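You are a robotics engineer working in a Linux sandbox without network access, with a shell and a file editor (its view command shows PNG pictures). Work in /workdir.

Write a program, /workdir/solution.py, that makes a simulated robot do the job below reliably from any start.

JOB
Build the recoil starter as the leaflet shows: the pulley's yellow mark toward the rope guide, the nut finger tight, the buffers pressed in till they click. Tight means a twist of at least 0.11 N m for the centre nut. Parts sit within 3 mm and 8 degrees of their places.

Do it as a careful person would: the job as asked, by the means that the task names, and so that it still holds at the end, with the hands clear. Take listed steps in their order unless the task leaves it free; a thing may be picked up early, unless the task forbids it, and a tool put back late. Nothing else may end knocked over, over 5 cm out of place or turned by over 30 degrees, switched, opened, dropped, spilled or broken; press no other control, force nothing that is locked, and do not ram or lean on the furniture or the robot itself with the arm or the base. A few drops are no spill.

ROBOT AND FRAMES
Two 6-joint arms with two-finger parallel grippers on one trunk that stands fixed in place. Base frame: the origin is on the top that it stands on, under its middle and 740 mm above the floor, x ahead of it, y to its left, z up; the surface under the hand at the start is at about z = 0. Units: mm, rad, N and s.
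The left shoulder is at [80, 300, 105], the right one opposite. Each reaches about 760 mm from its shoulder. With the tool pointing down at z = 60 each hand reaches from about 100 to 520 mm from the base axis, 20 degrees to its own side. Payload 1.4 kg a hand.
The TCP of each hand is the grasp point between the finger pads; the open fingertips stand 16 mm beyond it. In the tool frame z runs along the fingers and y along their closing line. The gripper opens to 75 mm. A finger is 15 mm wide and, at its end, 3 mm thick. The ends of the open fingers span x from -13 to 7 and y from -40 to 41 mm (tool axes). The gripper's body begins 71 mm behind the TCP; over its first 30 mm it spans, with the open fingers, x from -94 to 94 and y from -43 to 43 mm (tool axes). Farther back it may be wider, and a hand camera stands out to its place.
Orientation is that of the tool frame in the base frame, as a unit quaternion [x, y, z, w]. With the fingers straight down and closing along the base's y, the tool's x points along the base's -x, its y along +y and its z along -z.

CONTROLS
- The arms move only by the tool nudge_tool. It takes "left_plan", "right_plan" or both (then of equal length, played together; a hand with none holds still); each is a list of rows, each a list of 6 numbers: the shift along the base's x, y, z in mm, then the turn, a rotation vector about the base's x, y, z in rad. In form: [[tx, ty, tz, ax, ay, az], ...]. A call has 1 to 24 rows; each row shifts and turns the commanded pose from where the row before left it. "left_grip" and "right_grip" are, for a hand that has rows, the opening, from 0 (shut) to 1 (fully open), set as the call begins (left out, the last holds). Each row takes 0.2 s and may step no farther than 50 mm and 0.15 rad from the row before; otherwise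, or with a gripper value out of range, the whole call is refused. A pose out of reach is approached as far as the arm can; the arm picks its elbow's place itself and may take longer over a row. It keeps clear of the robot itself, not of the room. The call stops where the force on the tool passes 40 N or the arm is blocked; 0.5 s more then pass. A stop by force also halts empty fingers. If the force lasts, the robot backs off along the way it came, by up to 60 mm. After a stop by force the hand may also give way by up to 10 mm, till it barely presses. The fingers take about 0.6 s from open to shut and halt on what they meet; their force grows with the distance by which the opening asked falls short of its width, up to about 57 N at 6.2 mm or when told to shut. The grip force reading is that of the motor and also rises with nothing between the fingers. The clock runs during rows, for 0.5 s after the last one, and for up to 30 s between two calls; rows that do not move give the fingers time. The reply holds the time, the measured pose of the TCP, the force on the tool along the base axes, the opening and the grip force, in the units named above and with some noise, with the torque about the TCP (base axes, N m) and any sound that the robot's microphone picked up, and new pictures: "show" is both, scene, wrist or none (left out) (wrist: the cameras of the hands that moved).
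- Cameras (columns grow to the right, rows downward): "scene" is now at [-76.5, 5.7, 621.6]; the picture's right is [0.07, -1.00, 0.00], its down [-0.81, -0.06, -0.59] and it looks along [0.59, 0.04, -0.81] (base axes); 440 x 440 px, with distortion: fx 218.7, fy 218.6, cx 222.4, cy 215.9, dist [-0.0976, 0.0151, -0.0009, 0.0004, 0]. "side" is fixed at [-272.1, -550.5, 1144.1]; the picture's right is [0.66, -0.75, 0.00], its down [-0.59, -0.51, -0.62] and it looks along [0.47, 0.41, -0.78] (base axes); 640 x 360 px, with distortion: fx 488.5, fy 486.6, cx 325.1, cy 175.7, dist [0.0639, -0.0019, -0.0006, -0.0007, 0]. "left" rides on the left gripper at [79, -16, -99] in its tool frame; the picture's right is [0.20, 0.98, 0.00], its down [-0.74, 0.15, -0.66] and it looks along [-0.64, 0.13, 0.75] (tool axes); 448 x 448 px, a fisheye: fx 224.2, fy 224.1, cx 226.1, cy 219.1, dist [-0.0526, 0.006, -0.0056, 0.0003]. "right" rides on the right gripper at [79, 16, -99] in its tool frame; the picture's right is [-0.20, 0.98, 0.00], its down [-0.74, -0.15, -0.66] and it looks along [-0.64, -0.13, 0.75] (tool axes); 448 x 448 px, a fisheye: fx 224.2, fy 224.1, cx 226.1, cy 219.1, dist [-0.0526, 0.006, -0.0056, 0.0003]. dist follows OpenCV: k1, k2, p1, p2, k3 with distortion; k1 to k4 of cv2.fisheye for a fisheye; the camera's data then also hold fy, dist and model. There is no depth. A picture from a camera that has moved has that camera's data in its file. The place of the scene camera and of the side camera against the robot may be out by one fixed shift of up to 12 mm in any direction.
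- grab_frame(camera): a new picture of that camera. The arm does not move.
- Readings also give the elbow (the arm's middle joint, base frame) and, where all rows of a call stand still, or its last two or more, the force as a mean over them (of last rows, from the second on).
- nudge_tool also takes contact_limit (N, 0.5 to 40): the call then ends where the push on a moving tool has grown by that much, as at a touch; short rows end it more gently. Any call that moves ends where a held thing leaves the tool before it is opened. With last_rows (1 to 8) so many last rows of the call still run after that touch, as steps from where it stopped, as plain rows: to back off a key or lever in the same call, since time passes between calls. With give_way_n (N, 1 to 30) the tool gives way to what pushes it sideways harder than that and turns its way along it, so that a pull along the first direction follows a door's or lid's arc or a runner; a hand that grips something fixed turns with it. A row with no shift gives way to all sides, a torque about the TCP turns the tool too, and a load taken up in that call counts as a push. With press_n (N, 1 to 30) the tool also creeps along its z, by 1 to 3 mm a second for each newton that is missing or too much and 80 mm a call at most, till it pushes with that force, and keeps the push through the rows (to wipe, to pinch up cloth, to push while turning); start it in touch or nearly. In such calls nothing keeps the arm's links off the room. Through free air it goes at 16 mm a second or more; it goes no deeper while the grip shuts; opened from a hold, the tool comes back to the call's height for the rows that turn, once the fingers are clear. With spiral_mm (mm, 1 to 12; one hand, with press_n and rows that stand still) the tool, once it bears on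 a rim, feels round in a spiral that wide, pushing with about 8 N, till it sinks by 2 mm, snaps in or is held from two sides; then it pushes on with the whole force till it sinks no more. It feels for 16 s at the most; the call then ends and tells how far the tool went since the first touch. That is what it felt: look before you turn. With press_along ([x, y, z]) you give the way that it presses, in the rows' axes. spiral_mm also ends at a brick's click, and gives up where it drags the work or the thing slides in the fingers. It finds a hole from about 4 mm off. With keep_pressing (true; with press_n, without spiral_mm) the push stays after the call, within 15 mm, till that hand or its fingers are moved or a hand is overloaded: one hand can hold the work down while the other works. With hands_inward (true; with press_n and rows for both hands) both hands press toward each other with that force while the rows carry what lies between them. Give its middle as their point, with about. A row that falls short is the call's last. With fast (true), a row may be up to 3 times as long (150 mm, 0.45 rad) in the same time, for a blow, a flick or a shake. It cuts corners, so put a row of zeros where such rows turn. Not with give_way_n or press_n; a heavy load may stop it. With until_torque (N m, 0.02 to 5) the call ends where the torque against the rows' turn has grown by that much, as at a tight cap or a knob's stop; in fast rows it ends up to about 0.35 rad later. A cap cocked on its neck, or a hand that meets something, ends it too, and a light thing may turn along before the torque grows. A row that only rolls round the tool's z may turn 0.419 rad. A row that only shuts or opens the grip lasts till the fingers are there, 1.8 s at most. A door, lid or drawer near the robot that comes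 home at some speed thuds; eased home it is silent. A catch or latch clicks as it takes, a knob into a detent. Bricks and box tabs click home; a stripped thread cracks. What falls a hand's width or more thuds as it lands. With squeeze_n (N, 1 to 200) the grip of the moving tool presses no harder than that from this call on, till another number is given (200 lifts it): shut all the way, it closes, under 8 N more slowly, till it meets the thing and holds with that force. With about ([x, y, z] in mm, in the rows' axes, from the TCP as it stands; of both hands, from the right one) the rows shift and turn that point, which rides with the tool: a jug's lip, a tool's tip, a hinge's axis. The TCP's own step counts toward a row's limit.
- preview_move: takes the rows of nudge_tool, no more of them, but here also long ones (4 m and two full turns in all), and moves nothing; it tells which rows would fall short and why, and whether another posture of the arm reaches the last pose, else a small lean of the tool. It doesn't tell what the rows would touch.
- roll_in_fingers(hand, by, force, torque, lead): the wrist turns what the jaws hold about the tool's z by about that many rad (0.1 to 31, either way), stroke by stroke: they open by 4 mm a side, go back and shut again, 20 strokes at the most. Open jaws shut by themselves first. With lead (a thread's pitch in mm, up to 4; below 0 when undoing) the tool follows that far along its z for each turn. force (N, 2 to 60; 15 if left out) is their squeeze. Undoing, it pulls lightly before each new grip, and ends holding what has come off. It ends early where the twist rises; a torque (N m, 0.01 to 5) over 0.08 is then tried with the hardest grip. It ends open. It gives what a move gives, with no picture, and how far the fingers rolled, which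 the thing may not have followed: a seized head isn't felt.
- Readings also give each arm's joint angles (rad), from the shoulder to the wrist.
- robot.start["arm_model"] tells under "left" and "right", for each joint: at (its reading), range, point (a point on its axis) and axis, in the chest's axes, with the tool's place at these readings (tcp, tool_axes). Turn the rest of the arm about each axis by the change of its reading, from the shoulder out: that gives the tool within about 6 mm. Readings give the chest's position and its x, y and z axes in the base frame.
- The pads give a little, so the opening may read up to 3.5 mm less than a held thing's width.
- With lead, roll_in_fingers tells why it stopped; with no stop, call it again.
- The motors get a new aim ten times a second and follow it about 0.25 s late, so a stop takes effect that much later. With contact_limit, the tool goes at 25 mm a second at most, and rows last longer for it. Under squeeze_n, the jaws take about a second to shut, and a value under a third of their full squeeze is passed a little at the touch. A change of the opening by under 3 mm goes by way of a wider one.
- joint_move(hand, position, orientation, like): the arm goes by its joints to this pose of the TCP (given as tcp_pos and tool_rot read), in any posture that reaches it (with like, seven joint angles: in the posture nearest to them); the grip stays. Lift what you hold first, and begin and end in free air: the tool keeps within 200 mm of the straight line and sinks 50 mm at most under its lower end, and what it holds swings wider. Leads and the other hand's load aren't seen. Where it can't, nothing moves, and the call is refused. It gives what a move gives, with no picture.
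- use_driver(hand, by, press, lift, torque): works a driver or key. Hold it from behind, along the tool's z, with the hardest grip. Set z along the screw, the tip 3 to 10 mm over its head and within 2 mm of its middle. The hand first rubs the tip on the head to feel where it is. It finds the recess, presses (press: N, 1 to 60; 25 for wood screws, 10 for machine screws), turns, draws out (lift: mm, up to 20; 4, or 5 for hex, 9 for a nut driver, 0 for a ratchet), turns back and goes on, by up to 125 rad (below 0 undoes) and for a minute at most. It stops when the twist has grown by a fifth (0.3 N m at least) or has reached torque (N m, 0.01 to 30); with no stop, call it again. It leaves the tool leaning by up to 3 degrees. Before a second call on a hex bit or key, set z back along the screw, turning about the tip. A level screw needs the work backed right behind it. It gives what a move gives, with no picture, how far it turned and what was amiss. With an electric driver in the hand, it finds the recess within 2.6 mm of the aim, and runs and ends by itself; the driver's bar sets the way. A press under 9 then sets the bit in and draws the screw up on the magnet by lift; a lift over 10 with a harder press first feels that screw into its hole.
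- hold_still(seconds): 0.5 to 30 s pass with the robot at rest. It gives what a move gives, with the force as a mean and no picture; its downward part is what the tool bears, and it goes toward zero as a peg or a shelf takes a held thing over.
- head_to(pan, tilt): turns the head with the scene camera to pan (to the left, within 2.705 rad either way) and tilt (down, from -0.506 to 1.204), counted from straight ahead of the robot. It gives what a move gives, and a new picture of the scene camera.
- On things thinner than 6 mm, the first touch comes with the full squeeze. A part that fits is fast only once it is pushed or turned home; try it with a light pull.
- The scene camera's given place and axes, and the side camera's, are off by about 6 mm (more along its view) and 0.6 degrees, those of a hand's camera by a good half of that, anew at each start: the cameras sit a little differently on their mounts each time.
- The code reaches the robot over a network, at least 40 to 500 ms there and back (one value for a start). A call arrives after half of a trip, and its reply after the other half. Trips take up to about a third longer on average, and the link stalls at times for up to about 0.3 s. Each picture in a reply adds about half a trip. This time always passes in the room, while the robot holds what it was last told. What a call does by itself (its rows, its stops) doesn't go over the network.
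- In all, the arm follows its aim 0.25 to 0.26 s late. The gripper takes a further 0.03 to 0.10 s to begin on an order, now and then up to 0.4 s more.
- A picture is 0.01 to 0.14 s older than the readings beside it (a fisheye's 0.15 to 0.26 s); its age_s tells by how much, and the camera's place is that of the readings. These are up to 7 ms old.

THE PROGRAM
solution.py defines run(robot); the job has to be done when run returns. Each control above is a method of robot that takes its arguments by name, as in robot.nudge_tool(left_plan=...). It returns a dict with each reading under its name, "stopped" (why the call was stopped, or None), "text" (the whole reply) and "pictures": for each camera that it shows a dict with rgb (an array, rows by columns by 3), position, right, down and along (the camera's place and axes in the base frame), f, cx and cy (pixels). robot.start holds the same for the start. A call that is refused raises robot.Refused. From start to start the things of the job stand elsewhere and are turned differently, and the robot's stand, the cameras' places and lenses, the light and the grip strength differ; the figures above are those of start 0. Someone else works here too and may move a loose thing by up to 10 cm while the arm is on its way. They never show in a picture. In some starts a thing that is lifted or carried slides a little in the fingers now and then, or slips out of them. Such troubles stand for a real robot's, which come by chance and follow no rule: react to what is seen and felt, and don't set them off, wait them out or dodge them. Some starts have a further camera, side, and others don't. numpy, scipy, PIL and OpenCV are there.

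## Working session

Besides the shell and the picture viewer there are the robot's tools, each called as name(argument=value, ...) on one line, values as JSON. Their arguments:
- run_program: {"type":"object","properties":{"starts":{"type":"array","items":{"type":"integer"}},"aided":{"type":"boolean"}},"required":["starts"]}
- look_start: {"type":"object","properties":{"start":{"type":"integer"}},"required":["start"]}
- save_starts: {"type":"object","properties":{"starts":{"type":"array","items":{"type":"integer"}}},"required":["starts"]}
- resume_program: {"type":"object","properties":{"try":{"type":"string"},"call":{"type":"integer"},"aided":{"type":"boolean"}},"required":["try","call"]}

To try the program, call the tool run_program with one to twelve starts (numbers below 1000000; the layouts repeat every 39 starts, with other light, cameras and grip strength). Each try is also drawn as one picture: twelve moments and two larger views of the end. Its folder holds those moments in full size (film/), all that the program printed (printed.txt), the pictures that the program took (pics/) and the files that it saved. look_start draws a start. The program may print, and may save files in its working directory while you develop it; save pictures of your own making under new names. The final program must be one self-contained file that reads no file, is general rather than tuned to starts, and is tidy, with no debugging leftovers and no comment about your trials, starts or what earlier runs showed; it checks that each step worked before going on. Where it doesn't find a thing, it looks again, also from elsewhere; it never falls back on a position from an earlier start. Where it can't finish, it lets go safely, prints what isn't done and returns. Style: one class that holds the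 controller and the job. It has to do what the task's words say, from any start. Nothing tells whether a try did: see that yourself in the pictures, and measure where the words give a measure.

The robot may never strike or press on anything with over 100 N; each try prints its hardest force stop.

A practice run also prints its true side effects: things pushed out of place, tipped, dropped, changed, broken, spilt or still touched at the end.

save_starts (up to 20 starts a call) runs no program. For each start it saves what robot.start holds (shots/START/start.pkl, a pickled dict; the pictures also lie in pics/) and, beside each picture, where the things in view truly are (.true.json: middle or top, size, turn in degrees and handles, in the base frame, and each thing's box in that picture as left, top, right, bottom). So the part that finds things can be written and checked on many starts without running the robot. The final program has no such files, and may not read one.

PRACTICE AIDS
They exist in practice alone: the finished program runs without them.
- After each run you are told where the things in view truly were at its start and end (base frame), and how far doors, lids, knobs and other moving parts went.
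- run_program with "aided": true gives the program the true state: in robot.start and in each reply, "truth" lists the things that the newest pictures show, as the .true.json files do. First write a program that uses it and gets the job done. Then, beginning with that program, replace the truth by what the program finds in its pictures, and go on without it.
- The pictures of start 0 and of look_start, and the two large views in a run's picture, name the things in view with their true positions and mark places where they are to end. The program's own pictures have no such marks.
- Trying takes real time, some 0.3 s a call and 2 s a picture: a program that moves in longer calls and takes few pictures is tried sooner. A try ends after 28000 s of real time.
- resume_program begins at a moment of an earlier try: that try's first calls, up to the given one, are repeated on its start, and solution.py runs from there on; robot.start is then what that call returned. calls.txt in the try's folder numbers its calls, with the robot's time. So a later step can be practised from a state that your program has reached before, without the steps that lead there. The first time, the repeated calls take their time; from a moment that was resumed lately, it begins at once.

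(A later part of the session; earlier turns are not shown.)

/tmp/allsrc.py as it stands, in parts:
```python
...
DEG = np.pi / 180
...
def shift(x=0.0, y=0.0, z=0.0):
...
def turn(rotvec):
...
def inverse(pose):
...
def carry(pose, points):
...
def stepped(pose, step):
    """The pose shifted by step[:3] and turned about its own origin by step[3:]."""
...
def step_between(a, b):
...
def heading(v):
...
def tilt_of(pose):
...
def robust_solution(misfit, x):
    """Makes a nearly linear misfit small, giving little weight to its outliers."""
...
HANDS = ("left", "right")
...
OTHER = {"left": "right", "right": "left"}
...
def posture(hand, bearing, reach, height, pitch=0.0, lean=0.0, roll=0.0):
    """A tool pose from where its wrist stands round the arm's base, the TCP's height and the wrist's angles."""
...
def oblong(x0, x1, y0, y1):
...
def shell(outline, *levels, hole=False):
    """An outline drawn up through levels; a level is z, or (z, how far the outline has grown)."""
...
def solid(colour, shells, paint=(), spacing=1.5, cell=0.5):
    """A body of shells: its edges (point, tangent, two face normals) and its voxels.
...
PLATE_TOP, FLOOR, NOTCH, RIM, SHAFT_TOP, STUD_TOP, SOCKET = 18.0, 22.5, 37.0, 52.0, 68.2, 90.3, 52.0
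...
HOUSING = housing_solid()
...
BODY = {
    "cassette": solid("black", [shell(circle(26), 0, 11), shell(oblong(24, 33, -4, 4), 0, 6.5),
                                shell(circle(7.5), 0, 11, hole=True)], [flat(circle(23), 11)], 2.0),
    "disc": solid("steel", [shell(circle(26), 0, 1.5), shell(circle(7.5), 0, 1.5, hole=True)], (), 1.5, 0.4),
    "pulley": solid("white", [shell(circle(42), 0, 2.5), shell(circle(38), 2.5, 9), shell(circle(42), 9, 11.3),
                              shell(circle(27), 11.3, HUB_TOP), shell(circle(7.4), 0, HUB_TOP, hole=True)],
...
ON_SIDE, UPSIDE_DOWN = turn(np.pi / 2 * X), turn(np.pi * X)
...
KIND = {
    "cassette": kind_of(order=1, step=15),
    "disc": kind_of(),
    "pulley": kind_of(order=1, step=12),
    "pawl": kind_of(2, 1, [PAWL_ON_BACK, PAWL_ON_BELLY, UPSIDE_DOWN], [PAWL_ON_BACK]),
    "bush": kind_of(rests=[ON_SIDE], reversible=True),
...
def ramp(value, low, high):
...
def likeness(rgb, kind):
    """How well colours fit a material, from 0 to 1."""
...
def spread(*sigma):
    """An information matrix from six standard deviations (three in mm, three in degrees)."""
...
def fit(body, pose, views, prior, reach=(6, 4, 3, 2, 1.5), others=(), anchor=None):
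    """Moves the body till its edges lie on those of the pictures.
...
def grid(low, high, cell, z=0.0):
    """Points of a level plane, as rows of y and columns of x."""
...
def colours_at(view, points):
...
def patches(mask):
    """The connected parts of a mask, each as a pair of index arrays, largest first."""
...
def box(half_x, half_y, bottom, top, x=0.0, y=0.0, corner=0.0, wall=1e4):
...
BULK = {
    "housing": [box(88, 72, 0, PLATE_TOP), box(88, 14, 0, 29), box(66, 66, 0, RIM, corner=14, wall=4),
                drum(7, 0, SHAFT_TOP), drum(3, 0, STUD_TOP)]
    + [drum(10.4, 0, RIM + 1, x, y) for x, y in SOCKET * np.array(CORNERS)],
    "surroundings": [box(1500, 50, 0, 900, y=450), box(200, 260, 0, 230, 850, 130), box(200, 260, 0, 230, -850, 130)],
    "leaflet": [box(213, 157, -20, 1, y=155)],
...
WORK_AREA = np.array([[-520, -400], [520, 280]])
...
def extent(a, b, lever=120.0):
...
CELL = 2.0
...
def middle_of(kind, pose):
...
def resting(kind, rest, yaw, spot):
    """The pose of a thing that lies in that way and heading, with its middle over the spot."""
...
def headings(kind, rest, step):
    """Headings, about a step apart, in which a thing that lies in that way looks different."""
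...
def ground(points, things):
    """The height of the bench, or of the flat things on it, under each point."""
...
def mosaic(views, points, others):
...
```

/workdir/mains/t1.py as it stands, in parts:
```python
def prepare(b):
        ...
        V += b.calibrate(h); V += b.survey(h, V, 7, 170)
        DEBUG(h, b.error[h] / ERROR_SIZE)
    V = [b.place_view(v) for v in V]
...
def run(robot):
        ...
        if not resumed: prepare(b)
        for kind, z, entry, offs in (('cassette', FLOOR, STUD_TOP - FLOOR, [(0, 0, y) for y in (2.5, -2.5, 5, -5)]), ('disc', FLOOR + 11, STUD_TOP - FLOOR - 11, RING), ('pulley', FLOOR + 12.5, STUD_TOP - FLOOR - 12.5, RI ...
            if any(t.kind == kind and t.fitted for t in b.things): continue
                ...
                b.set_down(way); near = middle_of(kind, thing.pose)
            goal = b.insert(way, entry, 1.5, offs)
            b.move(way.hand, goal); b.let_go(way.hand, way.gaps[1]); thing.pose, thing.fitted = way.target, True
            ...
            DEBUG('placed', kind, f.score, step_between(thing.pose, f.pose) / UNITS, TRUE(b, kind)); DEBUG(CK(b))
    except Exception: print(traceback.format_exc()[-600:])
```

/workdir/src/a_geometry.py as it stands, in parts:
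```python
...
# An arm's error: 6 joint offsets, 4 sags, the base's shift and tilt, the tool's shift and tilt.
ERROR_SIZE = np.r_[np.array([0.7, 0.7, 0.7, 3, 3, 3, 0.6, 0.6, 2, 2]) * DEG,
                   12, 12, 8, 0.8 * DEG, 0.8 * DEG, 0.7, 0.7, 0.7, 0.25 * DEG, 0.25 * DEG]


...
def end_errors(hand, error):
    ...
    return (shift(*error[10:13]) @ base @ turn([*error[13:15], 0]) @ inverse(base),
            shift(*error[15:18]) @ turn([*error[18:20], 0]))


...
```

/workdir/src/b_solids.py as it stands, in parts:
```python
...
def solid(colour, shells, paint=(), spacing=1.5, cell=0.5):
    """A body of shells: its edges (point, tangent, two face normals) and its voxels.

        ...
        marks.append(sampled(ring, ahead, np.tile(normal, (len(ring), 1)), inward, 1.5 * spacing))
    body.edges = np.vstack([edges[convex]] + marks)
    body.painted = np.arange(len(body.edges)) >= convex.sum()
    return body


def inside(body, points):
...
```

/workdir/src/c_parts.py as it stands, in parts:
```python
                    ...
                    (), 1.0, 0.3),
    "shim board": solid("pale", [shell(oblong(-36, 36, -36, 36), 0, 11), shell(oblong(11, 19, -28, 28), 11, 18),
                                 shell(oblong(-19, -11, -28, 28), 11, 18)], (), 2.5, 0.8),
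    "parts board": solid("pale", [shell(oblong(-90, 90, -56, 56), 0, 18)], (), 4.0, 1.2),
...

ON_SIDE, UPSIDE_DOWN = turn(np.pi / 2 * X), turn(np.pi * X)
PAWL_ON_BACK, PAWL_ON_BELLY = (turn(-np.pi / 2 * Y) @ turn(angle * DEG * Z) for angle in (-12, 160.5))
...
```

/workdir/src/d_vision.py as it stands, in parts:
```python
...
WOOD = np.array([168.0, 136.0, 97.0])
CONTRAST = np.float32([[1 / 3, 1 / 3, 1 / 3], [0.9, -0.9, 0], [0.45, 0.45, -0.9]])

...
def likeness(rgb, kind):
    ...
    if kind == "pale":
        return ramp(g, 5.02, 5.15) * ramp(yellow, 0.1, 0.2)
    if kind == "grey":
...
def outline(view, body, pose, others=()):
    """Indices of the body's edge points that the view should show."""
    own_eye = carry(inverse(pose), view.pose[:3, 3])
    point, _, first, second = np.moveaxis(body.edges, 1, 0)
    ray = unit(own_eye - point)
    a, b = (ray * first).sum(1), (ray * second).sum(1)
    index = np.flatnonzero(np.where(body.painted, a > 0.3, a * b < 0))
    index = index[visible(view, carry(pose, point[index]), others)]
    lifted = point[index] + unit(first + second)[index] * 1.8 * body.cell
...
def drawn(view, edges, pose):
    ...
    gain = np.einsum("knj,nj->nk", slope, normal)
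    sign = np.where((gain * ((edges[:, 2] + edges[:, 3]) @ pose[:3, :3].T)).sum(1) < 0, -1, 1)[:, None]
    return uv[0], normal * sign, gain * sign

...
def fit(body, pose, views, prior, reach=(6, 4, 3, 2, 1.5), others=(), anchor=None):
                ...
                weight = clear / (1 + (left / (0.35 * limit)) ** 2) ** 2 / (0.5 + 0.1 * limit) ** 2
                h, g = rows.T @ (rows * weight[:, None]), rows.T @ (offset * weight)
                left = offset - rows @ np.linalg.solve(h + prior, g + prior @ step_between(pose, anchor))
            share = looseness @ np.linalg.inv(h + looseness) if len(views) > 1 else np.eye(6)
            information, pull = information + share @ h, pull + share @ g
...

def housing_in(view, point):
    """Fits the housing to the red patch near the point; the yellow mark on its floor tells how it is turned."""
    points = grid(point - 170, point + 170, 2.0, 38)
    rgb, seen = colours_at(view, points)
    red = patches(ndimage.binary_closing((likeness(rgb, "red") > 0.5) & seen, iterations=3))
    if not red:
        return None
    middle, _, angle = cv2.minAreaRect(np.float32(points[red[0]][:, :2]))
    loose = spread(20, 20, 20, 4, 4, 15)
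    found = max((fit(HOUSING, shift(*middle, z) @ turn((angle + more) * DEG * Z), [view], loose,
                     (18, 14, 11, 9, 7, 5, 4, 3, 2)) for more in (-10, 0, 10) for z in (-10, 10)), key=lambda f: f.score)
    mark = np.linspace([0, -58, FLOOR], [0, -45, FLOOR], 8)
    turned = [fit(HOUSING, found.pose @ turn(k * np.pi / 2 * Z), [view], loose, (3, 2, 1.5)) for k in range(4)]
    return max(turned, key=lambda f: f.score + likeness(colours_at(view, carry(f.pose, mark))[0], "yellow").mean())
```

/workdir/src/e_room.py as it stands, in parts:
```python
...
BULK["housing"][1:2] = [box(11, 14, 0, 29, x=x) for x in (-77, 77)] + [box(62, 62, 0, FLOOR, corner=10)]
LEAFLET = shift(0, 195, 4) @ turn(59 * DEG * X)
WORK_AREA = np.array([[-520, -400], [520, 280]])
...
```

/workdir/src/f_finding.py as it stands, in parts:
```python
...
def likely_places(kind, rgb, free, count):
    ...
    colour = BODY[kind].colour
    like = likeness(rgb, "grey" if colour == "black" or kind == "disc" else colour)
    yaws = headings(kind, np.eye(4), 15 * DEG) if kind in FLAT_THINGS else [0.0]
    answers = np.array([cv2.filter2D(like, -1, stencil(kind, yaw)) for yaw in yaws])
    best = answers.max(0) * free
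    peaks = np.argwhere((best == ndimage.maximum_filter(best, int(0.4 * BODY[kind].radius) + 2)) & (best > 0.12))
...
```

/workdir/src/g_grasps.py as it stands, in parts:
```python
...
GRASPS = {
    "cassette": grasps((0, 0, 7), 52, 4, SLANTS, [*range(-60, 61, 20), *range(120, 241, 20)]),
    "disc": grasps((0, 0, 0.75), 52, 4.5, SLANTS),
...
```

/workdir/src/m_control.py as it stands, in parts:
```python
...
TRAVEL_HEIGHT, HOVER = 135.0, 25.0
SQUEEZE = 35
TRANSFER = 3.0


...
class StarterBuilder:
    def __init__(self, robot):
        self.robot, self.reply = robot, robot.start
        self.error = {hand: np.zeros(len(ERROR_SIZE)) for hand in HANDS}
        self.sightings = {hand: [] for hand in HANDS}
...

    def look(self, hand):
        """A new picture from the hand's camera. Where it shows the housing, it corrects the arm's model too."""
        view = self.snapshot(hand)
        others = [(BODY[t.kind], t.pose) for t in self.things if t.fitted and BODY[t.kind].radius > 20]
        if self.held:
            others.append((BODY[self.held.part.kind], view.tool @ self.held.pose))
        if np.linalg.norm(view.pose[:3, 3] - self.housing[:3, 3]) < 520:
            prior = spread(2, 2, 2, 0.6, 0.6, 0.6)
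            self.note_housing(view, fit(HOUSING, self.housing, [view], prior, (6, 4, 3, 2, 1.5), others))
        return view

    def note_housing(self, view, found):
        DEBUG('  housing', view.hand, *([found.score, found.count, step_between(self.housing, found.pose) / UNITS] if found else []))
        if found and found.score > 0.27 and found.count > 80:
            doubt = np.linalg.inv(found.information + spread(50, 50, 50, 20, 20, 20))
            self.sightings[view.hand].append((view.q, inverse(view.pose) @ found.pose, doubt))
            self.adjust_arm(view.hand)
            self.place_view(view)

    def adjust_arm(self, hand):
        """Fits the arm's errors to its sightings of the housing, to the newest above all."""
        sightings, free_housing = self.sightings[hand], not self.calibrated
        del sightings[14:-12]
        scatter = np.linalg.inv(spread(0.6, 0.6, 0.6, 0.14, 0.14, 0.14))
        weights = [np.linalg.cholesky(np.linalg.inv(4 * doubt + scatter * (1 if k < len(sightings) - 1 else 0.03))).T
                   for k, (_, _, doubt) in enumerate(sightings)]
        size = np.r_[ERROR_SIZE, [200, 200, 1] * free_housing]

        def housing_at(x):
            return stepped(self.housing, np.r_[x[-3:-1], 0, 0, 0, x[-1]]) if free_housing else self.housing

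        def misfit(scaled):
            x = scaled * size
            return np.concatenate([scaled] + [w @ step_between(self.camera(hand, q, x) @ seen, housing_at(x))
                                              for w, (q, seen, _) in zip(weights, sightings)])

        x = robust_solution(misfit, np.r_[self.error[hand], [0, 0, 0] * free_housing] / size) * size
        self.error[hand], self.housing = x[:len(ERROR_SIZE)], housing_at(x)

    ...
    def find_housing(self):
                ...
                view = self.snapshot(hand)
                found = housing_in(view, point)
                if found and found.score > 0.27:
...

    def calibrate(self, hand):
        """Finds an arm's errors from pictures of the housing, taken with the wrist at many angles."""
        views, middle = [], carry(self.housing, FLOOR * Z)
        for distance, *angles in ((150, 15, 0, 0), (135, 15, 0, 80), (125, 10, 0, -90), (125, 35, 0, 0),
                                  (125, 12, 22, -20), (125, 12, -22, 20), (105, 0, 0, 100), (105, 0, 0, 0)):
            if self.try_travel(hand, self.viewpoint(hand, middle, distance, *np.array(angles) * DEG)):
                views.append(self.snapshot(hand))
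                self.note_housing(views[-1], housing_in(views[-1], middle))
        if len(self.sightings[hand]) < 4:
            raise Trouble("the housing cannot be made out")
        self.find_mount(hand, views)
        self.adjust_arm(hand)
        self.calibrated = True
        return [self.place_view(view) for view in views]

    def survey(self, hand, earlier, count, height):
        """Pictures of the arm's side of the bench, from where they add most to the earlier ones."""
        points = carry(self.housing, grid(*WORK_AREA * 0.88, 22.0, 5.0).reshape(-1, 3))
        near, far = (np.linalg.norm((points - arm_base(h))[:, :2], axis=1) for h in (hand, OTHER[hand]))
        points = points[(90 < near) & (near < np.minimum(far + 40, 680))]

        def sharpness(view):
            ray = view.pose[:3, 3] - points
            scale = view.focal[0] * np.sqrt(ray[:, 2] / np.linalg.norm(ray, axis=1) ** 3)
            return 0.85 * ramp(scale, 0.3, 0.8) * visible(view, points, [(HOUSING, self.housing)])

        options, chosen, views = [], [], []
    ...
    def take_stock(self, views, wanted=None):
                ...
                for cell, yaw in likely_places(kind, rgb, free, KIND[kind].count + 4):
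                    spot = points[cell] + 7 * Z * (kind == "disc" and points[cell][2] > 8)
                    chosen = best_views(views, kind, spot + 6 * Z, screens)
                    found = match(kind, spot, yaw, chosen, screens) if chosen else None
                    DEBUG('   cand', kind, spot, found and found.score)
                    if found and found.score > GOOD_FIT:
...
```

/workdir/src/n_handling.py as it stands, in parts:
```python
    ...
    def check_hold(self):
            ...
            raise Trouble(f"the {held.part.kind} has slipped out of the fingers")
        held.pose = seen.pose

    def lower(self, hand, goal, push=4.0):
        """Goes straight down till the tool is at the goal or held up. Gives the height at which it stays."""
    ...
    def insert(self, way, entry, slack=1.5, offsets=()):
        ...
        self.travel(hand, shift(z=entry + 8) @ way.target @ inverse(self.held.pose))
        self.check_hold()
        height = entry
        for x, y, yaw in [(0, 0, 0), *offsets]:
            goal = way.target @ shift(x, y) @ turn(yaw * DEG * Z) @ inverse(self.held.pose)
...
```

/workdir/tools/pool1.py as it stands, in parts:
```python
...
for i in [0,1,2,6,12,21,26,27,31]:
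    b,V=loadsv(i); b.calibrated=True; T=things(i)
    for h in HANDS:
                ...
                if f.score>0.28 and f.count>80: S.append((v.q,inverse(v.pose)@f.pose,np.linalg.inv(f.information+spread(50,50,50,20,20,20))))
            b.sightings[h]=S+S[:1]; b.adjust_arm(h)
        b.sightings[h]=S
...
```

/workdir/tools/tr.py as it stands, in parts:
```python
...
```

```bash
cd /workdir; ./py - <<'EOF'
from ed import *
rep('''ERROR_SIZE = np.r_[np.array([0.7, 0.7, 0.7, 3, 3, 3, 0.6, 0.6, 2, 2]) * DEG,
                   12, 12, 8, 0.8 * DEG, 0.8 * DEG, 0.7, 0.7, 0.7, 0.25 * DEG, 0.25 * DEG]
''','''ERROR_UNIT = np.repeat([DEG, 1, DEG, 1, DEG], [10, 3, 2, 3, 3])
USUAL_ERROR = ERROR_UNIT * [0, 0.2, 0.2, -0.4, 0, 0, 0.47, 0.14, 0.73, 0.5, -2, 0, 0, 0, -0.65, -1, 0, 1.3, 0, -0.1, 0]
ERROR_SIZE = ERROR_UNIT * [0.4, 0.3, 0.4, 3, 2, 2.5, 0.15, 0.15, 0.2, 0.2, 11, 4, 2.5, 0.25, 0.3, 0.3, 0.3, 0.4, 0.2, 0.2, 0.3]
''')
rep('turn([*error[18:20], 0]))','turn(error[18:21]))')
rep('{hand: np.zeros(len(ERROR_SIZE)) for hand in HANDS}','{hand: USUAL_ERROR for hand in HANDS}')
setdef('adjust_arm','''
    def adjust_arm(self, hand):
        """Fits the arm's errors, and with the first arm the housing's place too, to its sightings of the housing."""
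        sightings = self.sightings[hand]
        del sightings[14:-10]
        weights = [np.linalg.cholesky(np.linalg.inv(2 * doubt + np.linalg.inv(ARM_SCATTER))).T for _, _, doubt in sightings]

        def unpacked(x):
            slide = x[-3:] * [200, 200, 1] * (not self.calibrated)
            return USUAL_ERROR + x[:-3] * ERROR_SIZE, stepped(self.housing, np.insert(slide, 2, np.zeros(3)))

        def misfit(x):
            error, housing = unpacked(x)
            return np.concatenate([x] + [weight @ step_between(self.camera(hand, q, error) @ seen, housing)
                                         for weight, (q, seen, _) in zip(weights, sightings)])

        first = np.r_[(self.error[hand] - USUAL_ERROR) / ERROR_SIZE, 0, 0, 0]
        self.error[hand], self.housing = unpacked(robust_solution(misfit, first))
''')
rep('SQUEEZE = 35\n','SQUEEZE = 35\nARM_SCATTER = spread(0.55, 0.55, 0.55, 0.13, 0.13, 0.13)\n')
setdef('look','''
    def look(self, hand):
        """A new picture from the hand's camera. Where it shows the housing, it corrects the arm's model too.

        Its drift is the small displacement of the housing that the model leaves in this posture.
        """
        view = self.snapshot(hand)
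        others = [(BODY[t.kind], t.pose) for t in self.things if t.fitted and BODY[t.kind].radius > 20]
        if self.held:
            others.append((BODY[self.held.part.kind], view.tool @ self.held.pose))
        found = fit(HOUSING, self.housing, [view], spread(2, 2, 2, 0.6, 0.6, 0.6), (6, 4, 3, 2, 1.5), others)
        view.drift = np.eye(4)
        if self.note_housing(view, found):
            found = fit(HOUSING, self.housing, [view], ARM_SCATTER, (4, 3, 2, 1.5), others)
            view.drift = found.pose @ inverse(self.housing)
        return view
''')
setdef('note_housing','''
    def note_housing(self, view, found):
        DEBUG('  housing', view.hand, *([found.score, found.count, step_between(self.housing, found.pose) / UNITS] if found else []))
        if not found or found.score < 0.27 or found.count < 80:
            return False
        doubt = np.linalg.inv(found.information + spread(50, 50, 50, 20, 20, 20))
        self.sightings[view.hand].append((view.q, inverse(view.pose) @ found.pose, doubt))
        self.adjust_arm(view.hand)
        self.place_view(view)
        return True
''')
setdef('housing_in','''
def housing_in(view, point):
    """Fits the housing to the red patch near the point, turned by any number of quarter turns."""
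    points = grid(point - 170, point + 170, 2.0, 38)
    rgb, seen = colours_at(view, points)
    red = patches(ndimage.binary_closing((likeness(rgb, "red") > 0.5) & seen, iterations=3))
    if not red:
        return None
    middle, _, angle = cv2.minAreaRect(np.float32(points[red[0]][:, :2]))
    return max((fit(HOUSING, shift(*middle, z) @ turn((angle + more) * DEG * Z), [view], spread(20, 20, 20, 4, 4, 15),
                    (18, 14, 11, 9, 7, 5, 4, 3, 2)) for more in (-10, 0, 10) for z in (-10, 10)), key=lambda f: f.score)


def notch_evidence(view, pose):
    """How well the view agrees with the housing's notch, vents and yellow mark lying as in this pose."""
    mark = carry(pose, np.linspace([0, -58, FLOOR], [0, -45, FLOOR], 8))
    return (likeness(colours_at(view, mark)[0], "yellow").mean()
            + fit(HOUSING, pose, [view], spread(1, 1, 1, 0.3, 0.3, 0.3), (2, 1.5)).score)
''')
setdef('calibrate','''
    def calibrate(self, hand):
        """Finds an arm's errors from pictures of the housing, taken with the wrist at many angles."""
        views, middle = [], carry(self.housing, FLOOR * Z)
        for distance, *angles in ((150, 15, 0, 0), (135, 15, 0, 80), (125, 10, 0, -90), (125, 35, 0, 0),
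                                  (125, 12, 22, -20), (125, 12, -22, 20), (105, 0, 0, 100)):
            if self.try_travel(hand, self.viewpoint(hand, middle, distance, *np.array(angles) * DEG)):
                views.append(self.snapshot(hand))
                found = housing_in(views[-1], middle)
                if found:
                    found.pose = min((found.pose @ quarter for quarter in QUARTERS), key=lambda pose: extent(pose, self.housing))
                    self.note_housing(views[-1], found)
        if len(self.sightings[hand]) < 4:
            raise Trouble("the housing cannot be made out")
        self.find_mount(hand, views)
        self.adjust_arm(hand)
        views = [self.place_view(view) for view in views]
        if not self.calibrated:
            self.housing = max((self.housing @ quarter for quarter in QUARTERS),
                               key=lambda pose: sum(notch_evidence(view, pose) for view in views))
        fits = [fit(HOUSING, self.housing, [view], spread(5, 5, 5, 2, 2, 2), (7, 5, 3, 2, 1.5, 1.5)) for view in views]
        self.sightings[hand] = [sighting(view, found) for view, found in zip(views, fits) if found.score > 0.27]
        self.adjust_arm(hand)
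        self.calibrated = True
        return views
''')
rep('''        doubt = np.linalg.inv(found.information + spread(50, 50, 50, 20, 20, 20))
        self.sightings[view.hand].append((view.q, inverse(view.pose) @ found.pose, doubt))
''','''        self.sightings[view.hand].append(sighting(view, found))
''')
after('notch_evidence','''
def sighting(view, found):
    """The joints' readings, where the camera saw the housing, and the covariance of that."""
    return view.q, inverse(view.pose) @ found.pose, np.linalg.inv(found.information + spread(50, 50, 50, 20, 20, 20))
''')
rep("ON_SIDE, UPSIDE_DOWN =","QUARTERS = [turn(k * np.pi / 2 * Z) for k in range(4)]\nON_SIDE, UPSIDE_DOWN =")
rep('[*range(-60, 61, 20), *range(120, 241, 20)]','[*range(-40, 41, 20), *range(140, 221, 20)]')
rep('''                h, g = rows.T @ (rows * weight[:, None]), rows.T @ (offset * weight)
                left = offset - rows @ np.linalg.solve(h + prior, g + prior @ step_between(pose, anchor))
''','''                swell = weight / (weight.sum() + 1 / EDGE_BIAS ** 2)
                plain = (rows - swell @ rows).T * weight
                h, g = plain @ rows, plain @ offset
                left = offset - rows @ np.linalg.solve(h + prior, g + prior @ step_between(pose, anchor))
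''')
rep("CONTRAST = np","EDGE_BIAS = 0.25  # pixels by which blur and glare may swell a whole outline\nCONTRAST = np")
EOF
cat > /tmp/t.py <<'EOF'
from rv import *
ims=[]
for s,calls,kind,c in ((0,(111,113,116),'disc',[310.6,199.6,18.6]),(6,(144,145,146,148),'disc',[111.6,11.9,18]),):
    V=[v for v in views(11,s) if v.call in calls or v.call+1 in calls][-3:]
    for v in V: ims.append(lab(overlay(v,BODY[kind],shift(*c),half=85,n=400),str(v.call)))
save(ims,3)
EOF
./py /tmp/t.py
```

```text
(no output)
```

View /workdir/v/a.png

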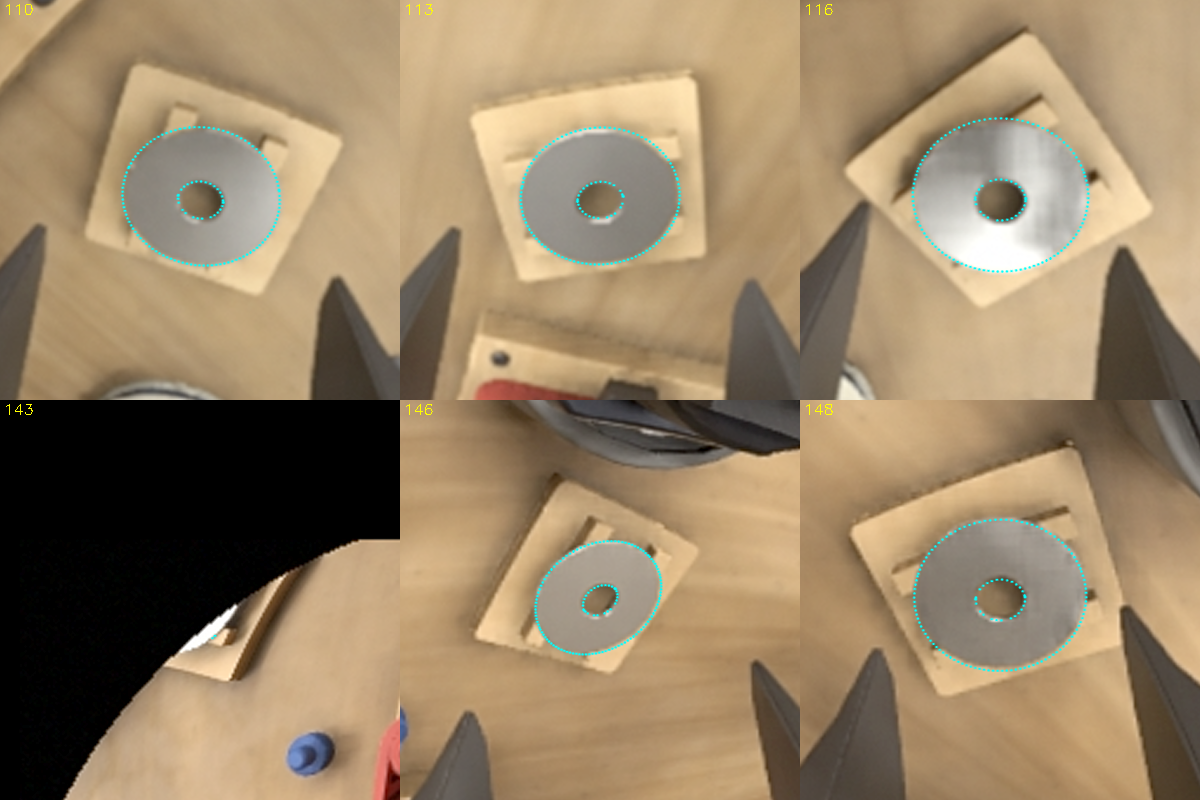

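```bash
cd /workdir; cat > tools/recal.py <<'EOF'
from sv import *
import dev; dev._LOG[0]=open('/dev/null','w')
for i in [0,1,2,3,6,12,16,21,26,27,31,33]:
    S=pickle.load(open(f'data/sv{i}.pkl','rb')); b,V=loadsv(i); old=b.housing; first=V[0].hand
    for h in (first,OTHER[first]):
        W=[v for v in V if v.hand==h]; b.error[h]=USUAL_ERROR
        if not W: continue
        b.adjust_arm(h); b.adjust_arm(h); b.sightings[h]=[]
        for v in W:
            b.place_view(v); f=fit(HOUSING,b.housing,[v],spread(3,3,3,1,1,1),(7,5,4,3,2,1.5))
            if f.score>0.28 and f.count>80: b.sightings[h].append(sighting(v,f))
        b.adjust_arm(h); b.calibrated=True; print(i,h,len(b.sightings[h]),'max z',abs((b.error[h]-USUAL_ERROR)/ERROR_SIZE).max().round(1),end='; ')
    S['views']=[pack(b.place_view(v)) for v in V]; S['state'].update(error=b.error,sightings=b.sightings,housing=b.housing); pickle.dump(S,open(f'data/sv{i}.pkl','wb'))
EOF
./py tools/recal.py; sed -i 's/^SV=.*/SV=[0,1,2,3,6,12,16,21,26,27,31,33]/' tools/sv.py; cat > /tmp/t.py <<'EOF'
from sv import *
ims=[]
for i in (0,6,27):
    b,V=loadsv(i); p=carry(b.housing,grid(*WORK_AREA,CELL)); rgb=mosaic(V,p+18*Z,b.screens())
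    g=np.log(rgb.mean(-1)+8); w=np.float32(likeness(rgb,'wood')>0.05); bg=cv2.GaussianBlur(g*w,(0,0),30)/(cv2.GaussianBlur(w,(0,0),30)+1e-3)
    ims+=[np.uint8(rgb.clip(0,255))[::-1],np.uint8(np.repeat((128+400*(g-bg)).clip(0,255)[...,None],3,2))[::-1]]
save(ims[::2]+ims[1::2],3)
EOF
./py /tmp/t.py
```

```text
0 left 14 max z 1.3; 0 right 12 max z 1.3; 1 right 14 max z 1.1; 1 left 12 max z 1.5; 2 left 14 max z 1.5; 2 right 13 max z 1.4; 3 left 15 max z 1.6; 6 right 14 max z 1.7; 6 left 14 max z 1.7; 12 left 14 max z 0.7; 12 right 11 max z 1.5; 16 right 13 max z 1.5; 16 left 11 max z 1.8; 21 left 14 max z 1.5; 21 right 12 max z 1.4; 26 right 14 max z 1.3; 26 left 12 max z 1.5; 27 left 13 max z 1.4; 27 right 11 max z 2.4; 31 left 15 max z 1.6; 31 right 11 max z 1.8; 33 left 14 max z 1.3; 33 right 7 max z 1.8; 
```

View /workdir/v/a.png

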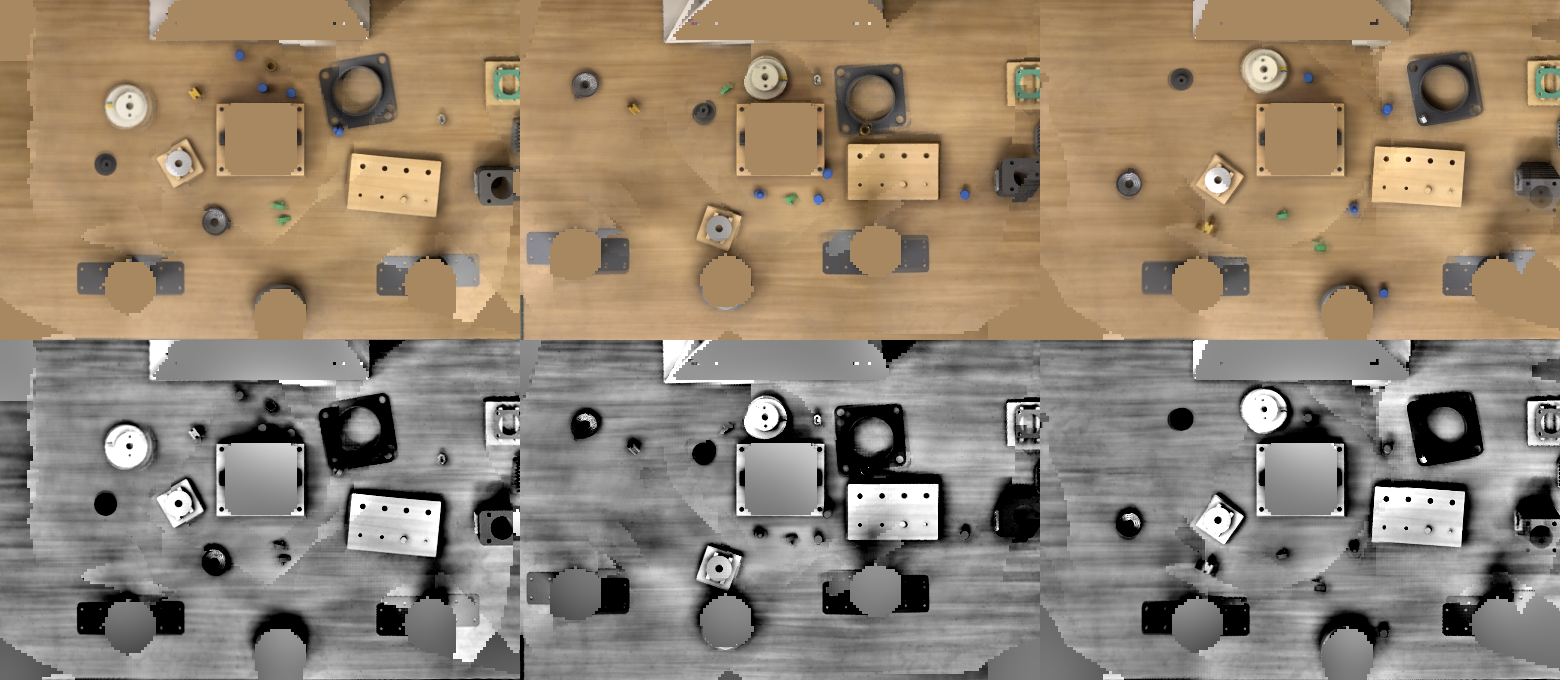

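```bash
cd /workdir; cat > /tmp/t.py <<'EOF'
from sv import *
import dev
ims=[]
for i in (0,6,27):
    b,V=loadsv(i); p=carry(b.housing,grid(*WORK_AREA,CELL)); rgb=mosaic(V,p+14*Z,b.screens())
    for kind in ('parts board','shim board'):
        for k,(cell,yaw) in enumerate(likely_places(kind,rgb,1,3)):
            ch=best_views(V,kind,p[cell]+6*Z,b.screens()); f=match(kind,p[cell],yaw,ch,b.screens()) if ch else None
            print(i,kind,p[cell].round(),f and (round(f.score,2),f.pose[2,3].round(1),round(tilt_of(f.pose)/DEG,1)))
            if k==0 and f: ims.append(overlay(ch[0],BODY[kind],f.pose,n=400))
save(ims[::2]+ims[1::2],3)
EOF
./py /tmp/t.py
```

```text
0 parts board [ 260. -232.    0.] (np.float64(0.03), np.float64(0.9), np.float64(0.5))
0 parts board [ -47. -160.    0.] (np.float64(0.05), np.float64(-0.5), np.float64(0.5))
0 parts board [ 101. -457.    0.] (np.float64(0.02), np.float64(0.1), np.float64(0.1))
0 shim board [  19. -385.    0.] (np.float64(0.02), np.float64(-0.1), np.float64(0.0))
0 shim board [ 238. -282.    0.] (np.float64(0.24), np.float64(4.8), np.float64(1.0))
0 shim board [ 284. -182.    0.] (np.float64(0.24), np.float64(3.5), np.float64(1.4))
6 parts board [ 218. -335.    0.] (np.float64(0.07), np.float64(1.4), np.float64(4.5))
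6 parts board [ 218. -337.    0.] (np.float64(0.07), np.float64(2.7), np.float64(4.8))
6 parts board [ 351. -463.    0.] (np.float64(0.02), np.float64(-0.0), np.float64(0.5))
6 shim board [ 239. -285.    0.] (np.float64(0.31), np.float64(0.3), np.float64(0.6))
6 shim board [132. 398.   0.] (np.float64(0.15), np.float64(-1.9), np.float64(19.0))
6 shim board [ 204. -387.    0.] (np.float64(0.27), np.float64(5.9), np.float64(1.7))
27 parts board [ 282. -144.    0.] (np.float64(0.05), np.float64(-0.1), np.float64(0.1))
27 parts board [ -48. -166.    0.] (np.float64(0.08), np.float64(-2.7), np.float64(2.1))
27 parts board [ 154. -170.    0.] (np.float64(0.07), np.float64(-0.0), np.float64(0.4))
27 shim board [266. -90.   0.] (np.float64(0.23), np.float64(4.7), np.float64(0.5))
27 shim board [300. -94.   0.] (np.float64(0.34), np.float64(7.0), np.float64(1.4))
27 shim board [ 514. -100.    0.] (np.float64(0.04), np.float64(1.2), np.float64(0.6))
```

View /workdir/v/a.png

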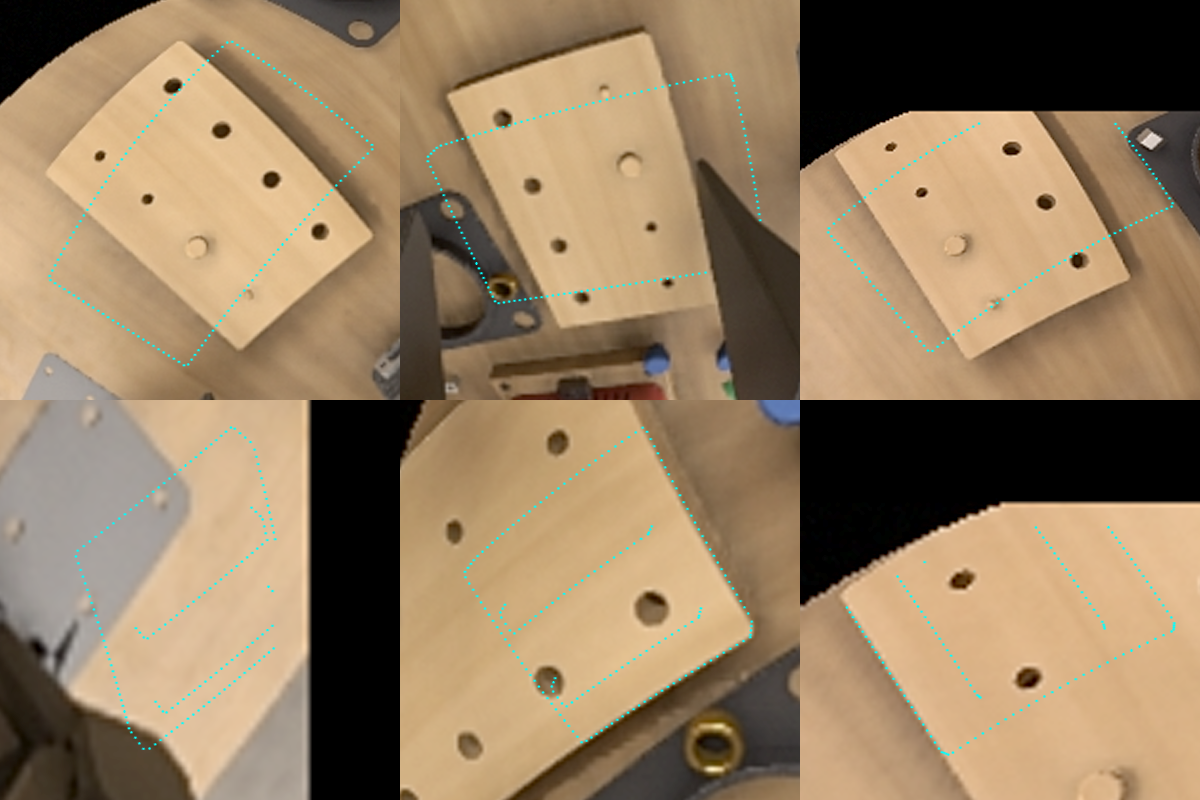

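```bash
cd /workdir; ./py - <<'EOF'
from ed import *
rep('''                    spot = points[cell] + 7 * Z * (kind == "disc" and points[cell][2] > 8)
                    chosen = best_views(views, kind, spot + 6 * Z, screens)
                    found = match(kind, spot, yaw, chosen, screens) if chosen else None
''','''                    spot = points[cell]
                    chosen = best_views(views, kind, spot + 6 * Z, screens)
                    found = chosen and match(kind, spot, yaw + heading(self.housing[:, 0]), chosen, screens, self.floors(kind))
''')
setdef('floors','''
    def floors(self, kind=None):
        """The flat things on which a thing of that kind may lie."""
        return [(BULK["housing"][:1] + BULK["housing"][3:4], self.housing)] + [
            (FLOORS[t.kind], t.pose) for t in self.things if t.kind in FLOORS and kind not in FLOORS and t.pose is not None]
''')
rep('LEAFLET = shift','''FLOORS = {"parts board": BULK["parts board"][:1], "shim board": [box(36, 36, 0, 11), box(19, 28, 0, 18)],
          "baffle": BULK["baffle"][:2]}
LEAFLET = shift''')
setdef('match','''
def match(kind, spot, yaw, views, others, floors):
    """The pose, among all the ways in which the thing can lie at the spot, that fits the views best."""
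    body = BODY[kind]
    level, loose = spread(8, 8, 2, 0.6, 0.6, 20), spread(3, 3, 3, 9, 9, 9)
    scale = views[0].focal[0] / np.linalg.norm(views[0].pose[:3, 3] - spot)
    reach = np.array([3, 2.2, 1.6, 1.2]) * max(1.2, scale * (1.2 + body.radius / 30))
    starts = [resting(kind, rest, angle, spot) for rest in KIND[kind].rests
              for angle in ([yaw] if body.radius > 70 else headings(kind, rest, KIND[kind].step))]
    rough = sorted((fit(body, pose, views[:2], level, reach, others) for pose in starts), key=lambda f: -f.score)
    fits = [(1.0, fit(body, f.pose, views, level, (3, 2, 2, 1.5), others)) for f in rough[:4]]
    if len(views) > 1:
        fits += [(0.9, fit(body, f.pose, views, loose, (4, 3, 3, 2, 2, 1.5, 1.5), others)) for f in rough[:3]]
    for trust, found in fits:
        corners = carry(found.pose, body.corners)
        floating = max((corners[:, 2] - ground(corners, floors)).min(), -corners[:, 2].min())
        found.score *= trust * ramp(floating, 10, 3)
    return max((found for _, found in fits), key=lambda f: f.score)
''')
rep('''    like = likeness(rgb, "grey" if colour == "black" or kind == "disc" else colour)
''','''    like = likeness(rgb, "grey" if colour == "black" or kind == "disc" else colour)
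    if kind == "shim board":
        like = np.maximum(like, likeness(rgb, "steel"))
''')
rep('''"shim board": solid("pale", [shell(oblong(-36, 36, -36, 36), 0, 11), shell(oblong(11, 19, -28, 28), 11, 18),
                                 shell(oblong(-19, -11, -28, 28), 11, 18)], (), 2.5, 0.8),''','''"shim board": solid("pale", [shell(oblong(-36, 36, -36, 36), 0, 11), shell(oblong(11, 19, -28, 28), 11, 18),
                                 shell(oblong(-19, -11, -28, 28), 11, 18)], (), 2.5, 0.8),''')
rep('''    index = np.flatnonzero(np.where(body.painted, a > 0.3, a * b < 0))
''','''    against = second[:, 2] > 0.9 if body.colour == "pale" else a * b < 0
    index = np.flatnonzero(np.where(body.painted, a > 0.3, against))
''')
rep('''    sign = np.where((gain * ((edges[:, 2] + edges[:, 3]) @ pose[:3, :3].T)).sum(1) < 0, -1, 1)[:, None]
''','''    sign = np.where((gain * (edges[:, 4] @ pose[:3, :3].T)).sum(1) < 0, -1, 1)[:, None]
''')
rep('''    point, _, first, second = np.moveaxis(body.edges, 1, 0)
''','''    point, _, first, second, _ = np.moveaxis(body.edges, 1, 0)
''')
rep('''    body.edges = np.vstack([edges[convex]] + marks)
    body.painted = np.arange(len(body.edges)) >= convex.sum()
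''','''    edges = np.vstack([edges[convex]] + marks)
    body.painted = np.arange(len(edges)) >= convex.sum()
    away = np.where(body.painted[:, None], edges[:, 3], edges[:, 2] + edges[:, 3] * (colour != "pale"))
    body.edges = np.hstack([edges, away[:, None]])
''')
rep('its edges (point, tangent, two face normals) and its voxels.','its edges (point, tangent, two face normals, the way out) and its voxels.')
rep('return ramp(g, 5.02, 5.15) * ramp(yellow, 0.1, 0.2)','return ramp(g, 4.92, 5.17) * ramp(yellow, 0.1, 0.2)')
rep('''    """Indices of the body's edge points that the view should show."""''','''    """Indices of the body's edge points that the view should show; of pale wood, only the lit top stands out."""''')
EOF
(./py tools/sv.py 0 1 2 3 6 12 > v/o1.txt &) ; ./py tools/sv.py 16 21 26 27 31 33 > v/o2.txt; sleep 15; cat v/o1.txt v/o2.txt | sed 's/np.float64//g'
```

```text
0 21s baf73 nut57 buf73 buf74 buf52 buf80 bus34 paw65 paw73 ret52 gui52 pul60 shi45 cas58 dis69 par73<[ 0  0 -4] t0/0 y-0>
1 19s baf64 nut44 buf72 buf80 buf66 buf77 MISS-bush[] paw61 paw53<[-3  1 -2] t90/90 y0> ret43 gui51 pul58 cas60 dis48 par82<[ 0  0 -3] t0/0 y0>
2 21s baf69 nut54 buf63 buf68 buf66 buf76 MISS-bush[] paw73 paw75 ret45 gui51 pul63 shi47 cas61 dis70
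3 23s baf76 nut53<[0 1 0] t0/0 y-10> buf67 buf80 buf64 buf80 bus42<[ 0 -1  1] t77/90 y0> paw63 paw70 ret63 gui50 pul64 cas57 dis68
6 25s baf73 nut52<[0 1 0] t0/0 y-7> buf86 buf80 buf70 buf85 bus37 paw70 paw77 ret69 gui52 pul64 cas67 dis75 par82
12 23s baf77 nut47 buf75 buf77 buf54<[ 0  0 -1] t6/0 y0> buf78 bus37<[ 1 -1 -3] t0/0 y0> paw65 paw70 ret67 gui44 pul59 shi46 cas58 dis67
16 20s baf78 nut58 buf73 buf79 buf82 buf75 bus31<[ 2  1 -3] t0/0 y0> paw73 paw79<[0 0 3] t90/90 y0> ret52 gui39 pul46<[ 0  0 -3] t0/0 y0> cas58 dis73 par81<[-1  0 -4] t0/0 y-0>
21 21s baf72 buf60 buf79 buf67 buf74 bus31<[-1  1 -4] t0/0 y0> paw66 paw62 ret32 gui49 pul51 shi42 cas50 dis60 par80<[ 0  0 -3] t0/0 y-0>
26 20s baf76 nut55 buf72 buf81 buf88 buf60<[6 1 1] t77/0 y0> paw70 paw75 ret71 gui47 pul56 shi44 cas62 dis71 par72<[ 0  0 -3] t0/0 y-0>
27 22s baf63 MISS-nut[(0.33)] buf68<[ 0  1 -3] t0/0 y0> buf71 buf86 buf80 paw73 paw67 ret66 gui50 pul61 shi47 cas63 dis69
31 23s baf53 MISS-nut[(0.33)] buf65 buf67 buf69 buf71 bus38 paw60 paw68 ret60<[ 1 -1 -3] t1/0 y0> gui40 pul56 cas48 dis64 par66<[-1  0 -4] t0/0 y0>
33 20s baf69 nut50 buf64 MISS-buffer[(0.68), (0.64)] MISS-buffer[(0.68), (0.64)] buf68 MISS-bush[] paw57 paw65 ret56 gui49 pul57 shi46 cas47 dis71
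```

```bash
cd /workdir; ./lg 11 6 110 | head -12;  ./lg 11 6 158 | head -8
```

```text
[c110] in hand 0.42 159 [-0.72 -0.2 0.01 -0.7 -0.16 -0.31] gap 50.10
[c115] lower 59.63 [-0. -0.06 62.72 0.36 -0.18 -0.21] [0.8, 0.5, 0.3] None
[c115] insert cassette (0, 0, 0) 62.72
[c121] lower 55.25 [-0.23 -0.88 57.75 0.22 -0.17 -0.23] [0.1, 0.1, 0.1] None
[c122] lower 47.75 [-0.51 -0.27 51.06 0.16 -0.27 -0.23] [0.0, -0.4, -0.1] None
[c122] insert cassette (0, 0, 2.5) 51.06
[c128] lower 43.63 [ 0.05 0.12 45.14 0.13 -0.34 0.07] [-0.1, -0.3, 0.3] None
[c129] lower 35.14 [-0.25 0.04 37.73 0.22 -0.41 0.06] [0.0, 0.2, 0.0] None
[c130] lower 27.73 [-0.05 0.06 29.23 0.19 -0.25 0.07] [-0.3, 0.0, -0.9] None
[c131] lower 19.23 [-0.04 0.08 20.44 0.13 -0.34 0.07] [-0.2, -0.5, -0.6] None
[c132] lower 10.44 [-0.05 0. 11.72 0.19 -0.24 0.07] [0.1, -0.5, -0.8] None
[c133] lower 1.72 [-0.03 0.32 2.94 -0.06 -0.21 0.07] [0.2, -0.5, 1.0] None
[c158] in hand 0.67 123 [ 0.1 -0.19 -0.58 -0.58 -0.79 -0. ] gap 50.10
[c163] lower 48.20 [-0.04 0.38 51.6 0.1 -0.01 0.02] [0.7, -0.1, -0.7] None
[c163] insert disc (0, 0, 0) 51.60
[c168] lower 44.20 [-0.47 -0.71 43.92 -0.06 -0.31 -0.13] [1.2, -0.4, -0.4] None
[c169] lower 33.92 [-0.06 -0.07 35.81 0.19 -0.57 -0.14] [0.4, 1.1, -0.1] None
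[c170] lower 25.81 [ 0.74 0.26 28.79 0.38 -0.67 -0.15] [0.1, -0.3, -0.2] None
[c171] lower 18.79 [ 0.07 1. 21.09 0.38 -0.68 -0.1 ] [1.7, 1.2, -0.5] None
[c172] lower 11.09 [ 0.09 0.73 13.69 0.28 -0.62 -0.15] [-0.3, -1.0, 0.4] None
```

```bash
cd /workdir; ./py - <<'EOF'
from ed import *
setdef('lower','''
    def lower(self, hand, goal, push=6.0):
        """Goes straight down till the tool is at the goal or held up. Gives the height at which it stays."""
        while True:
            height = self.tool(hand)[2, 3] - goal[2, 3]
            aim = max(height - 12, -push)
            self.move(hand, shift(z=aim) @ goal, stride=4)
            left = self.tool(hand)[2, 3] - goal[2, 3]
            DEBUG('   lower', aim, step_between(goal, self.tool(hand)) / UNITS, self.reply[hand + '_wrist_force'], self.reply['stopped'])
            if aim == -push or height - left < 2:
                return left
''')
rep('''        held.pose = seen.pose
''','''        held.pose = seen.pose
        return view
''')
rep('''        self.check_hold()
        height = entry
''','''        way.target, height = self.check_hold().drift @ way.target, entry
''')
EOF
python3 - <<'EOF'
s=open('/workdir/mains/t1.py').read()
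a=s.index('RING =')
open('/workdir/mains/prep.py','w').write(s[:a].replace('b.error[h] / ERROR_SIZE','(b.error[h] - USUAL_ERROR) / ERROR_SIZE'))
s=s[a:].replace("('disc', FLOOR + 11, STUD_TOP - FLOOR - 11, RING)","('disc', FLOOR + 15, STUD_TOP - FLOOR - 15, RING)").replace("entry, 1.5, offs","entry, 2.5, RING")
s=s.replace("    except Exception","""        for roll in (-1.6, -0.5, 0.5, 1.6): b.views_of(carry(b.housing, 60 * Z), 62, [roll])
        for t in b.things:
            if t.kind in ('bush', 'nut', 'pawl', 'guide', 'retainer', 'buffer') and t.pose is not None: b.views_of(middle_of(t.kind, t.pose), 50)
    except Exception""")
open('/workdir/mains/t1.py','w').write(s)
EOF
./build mains/prep.py mains/t1.py
```

```text
1588 solution.py
```

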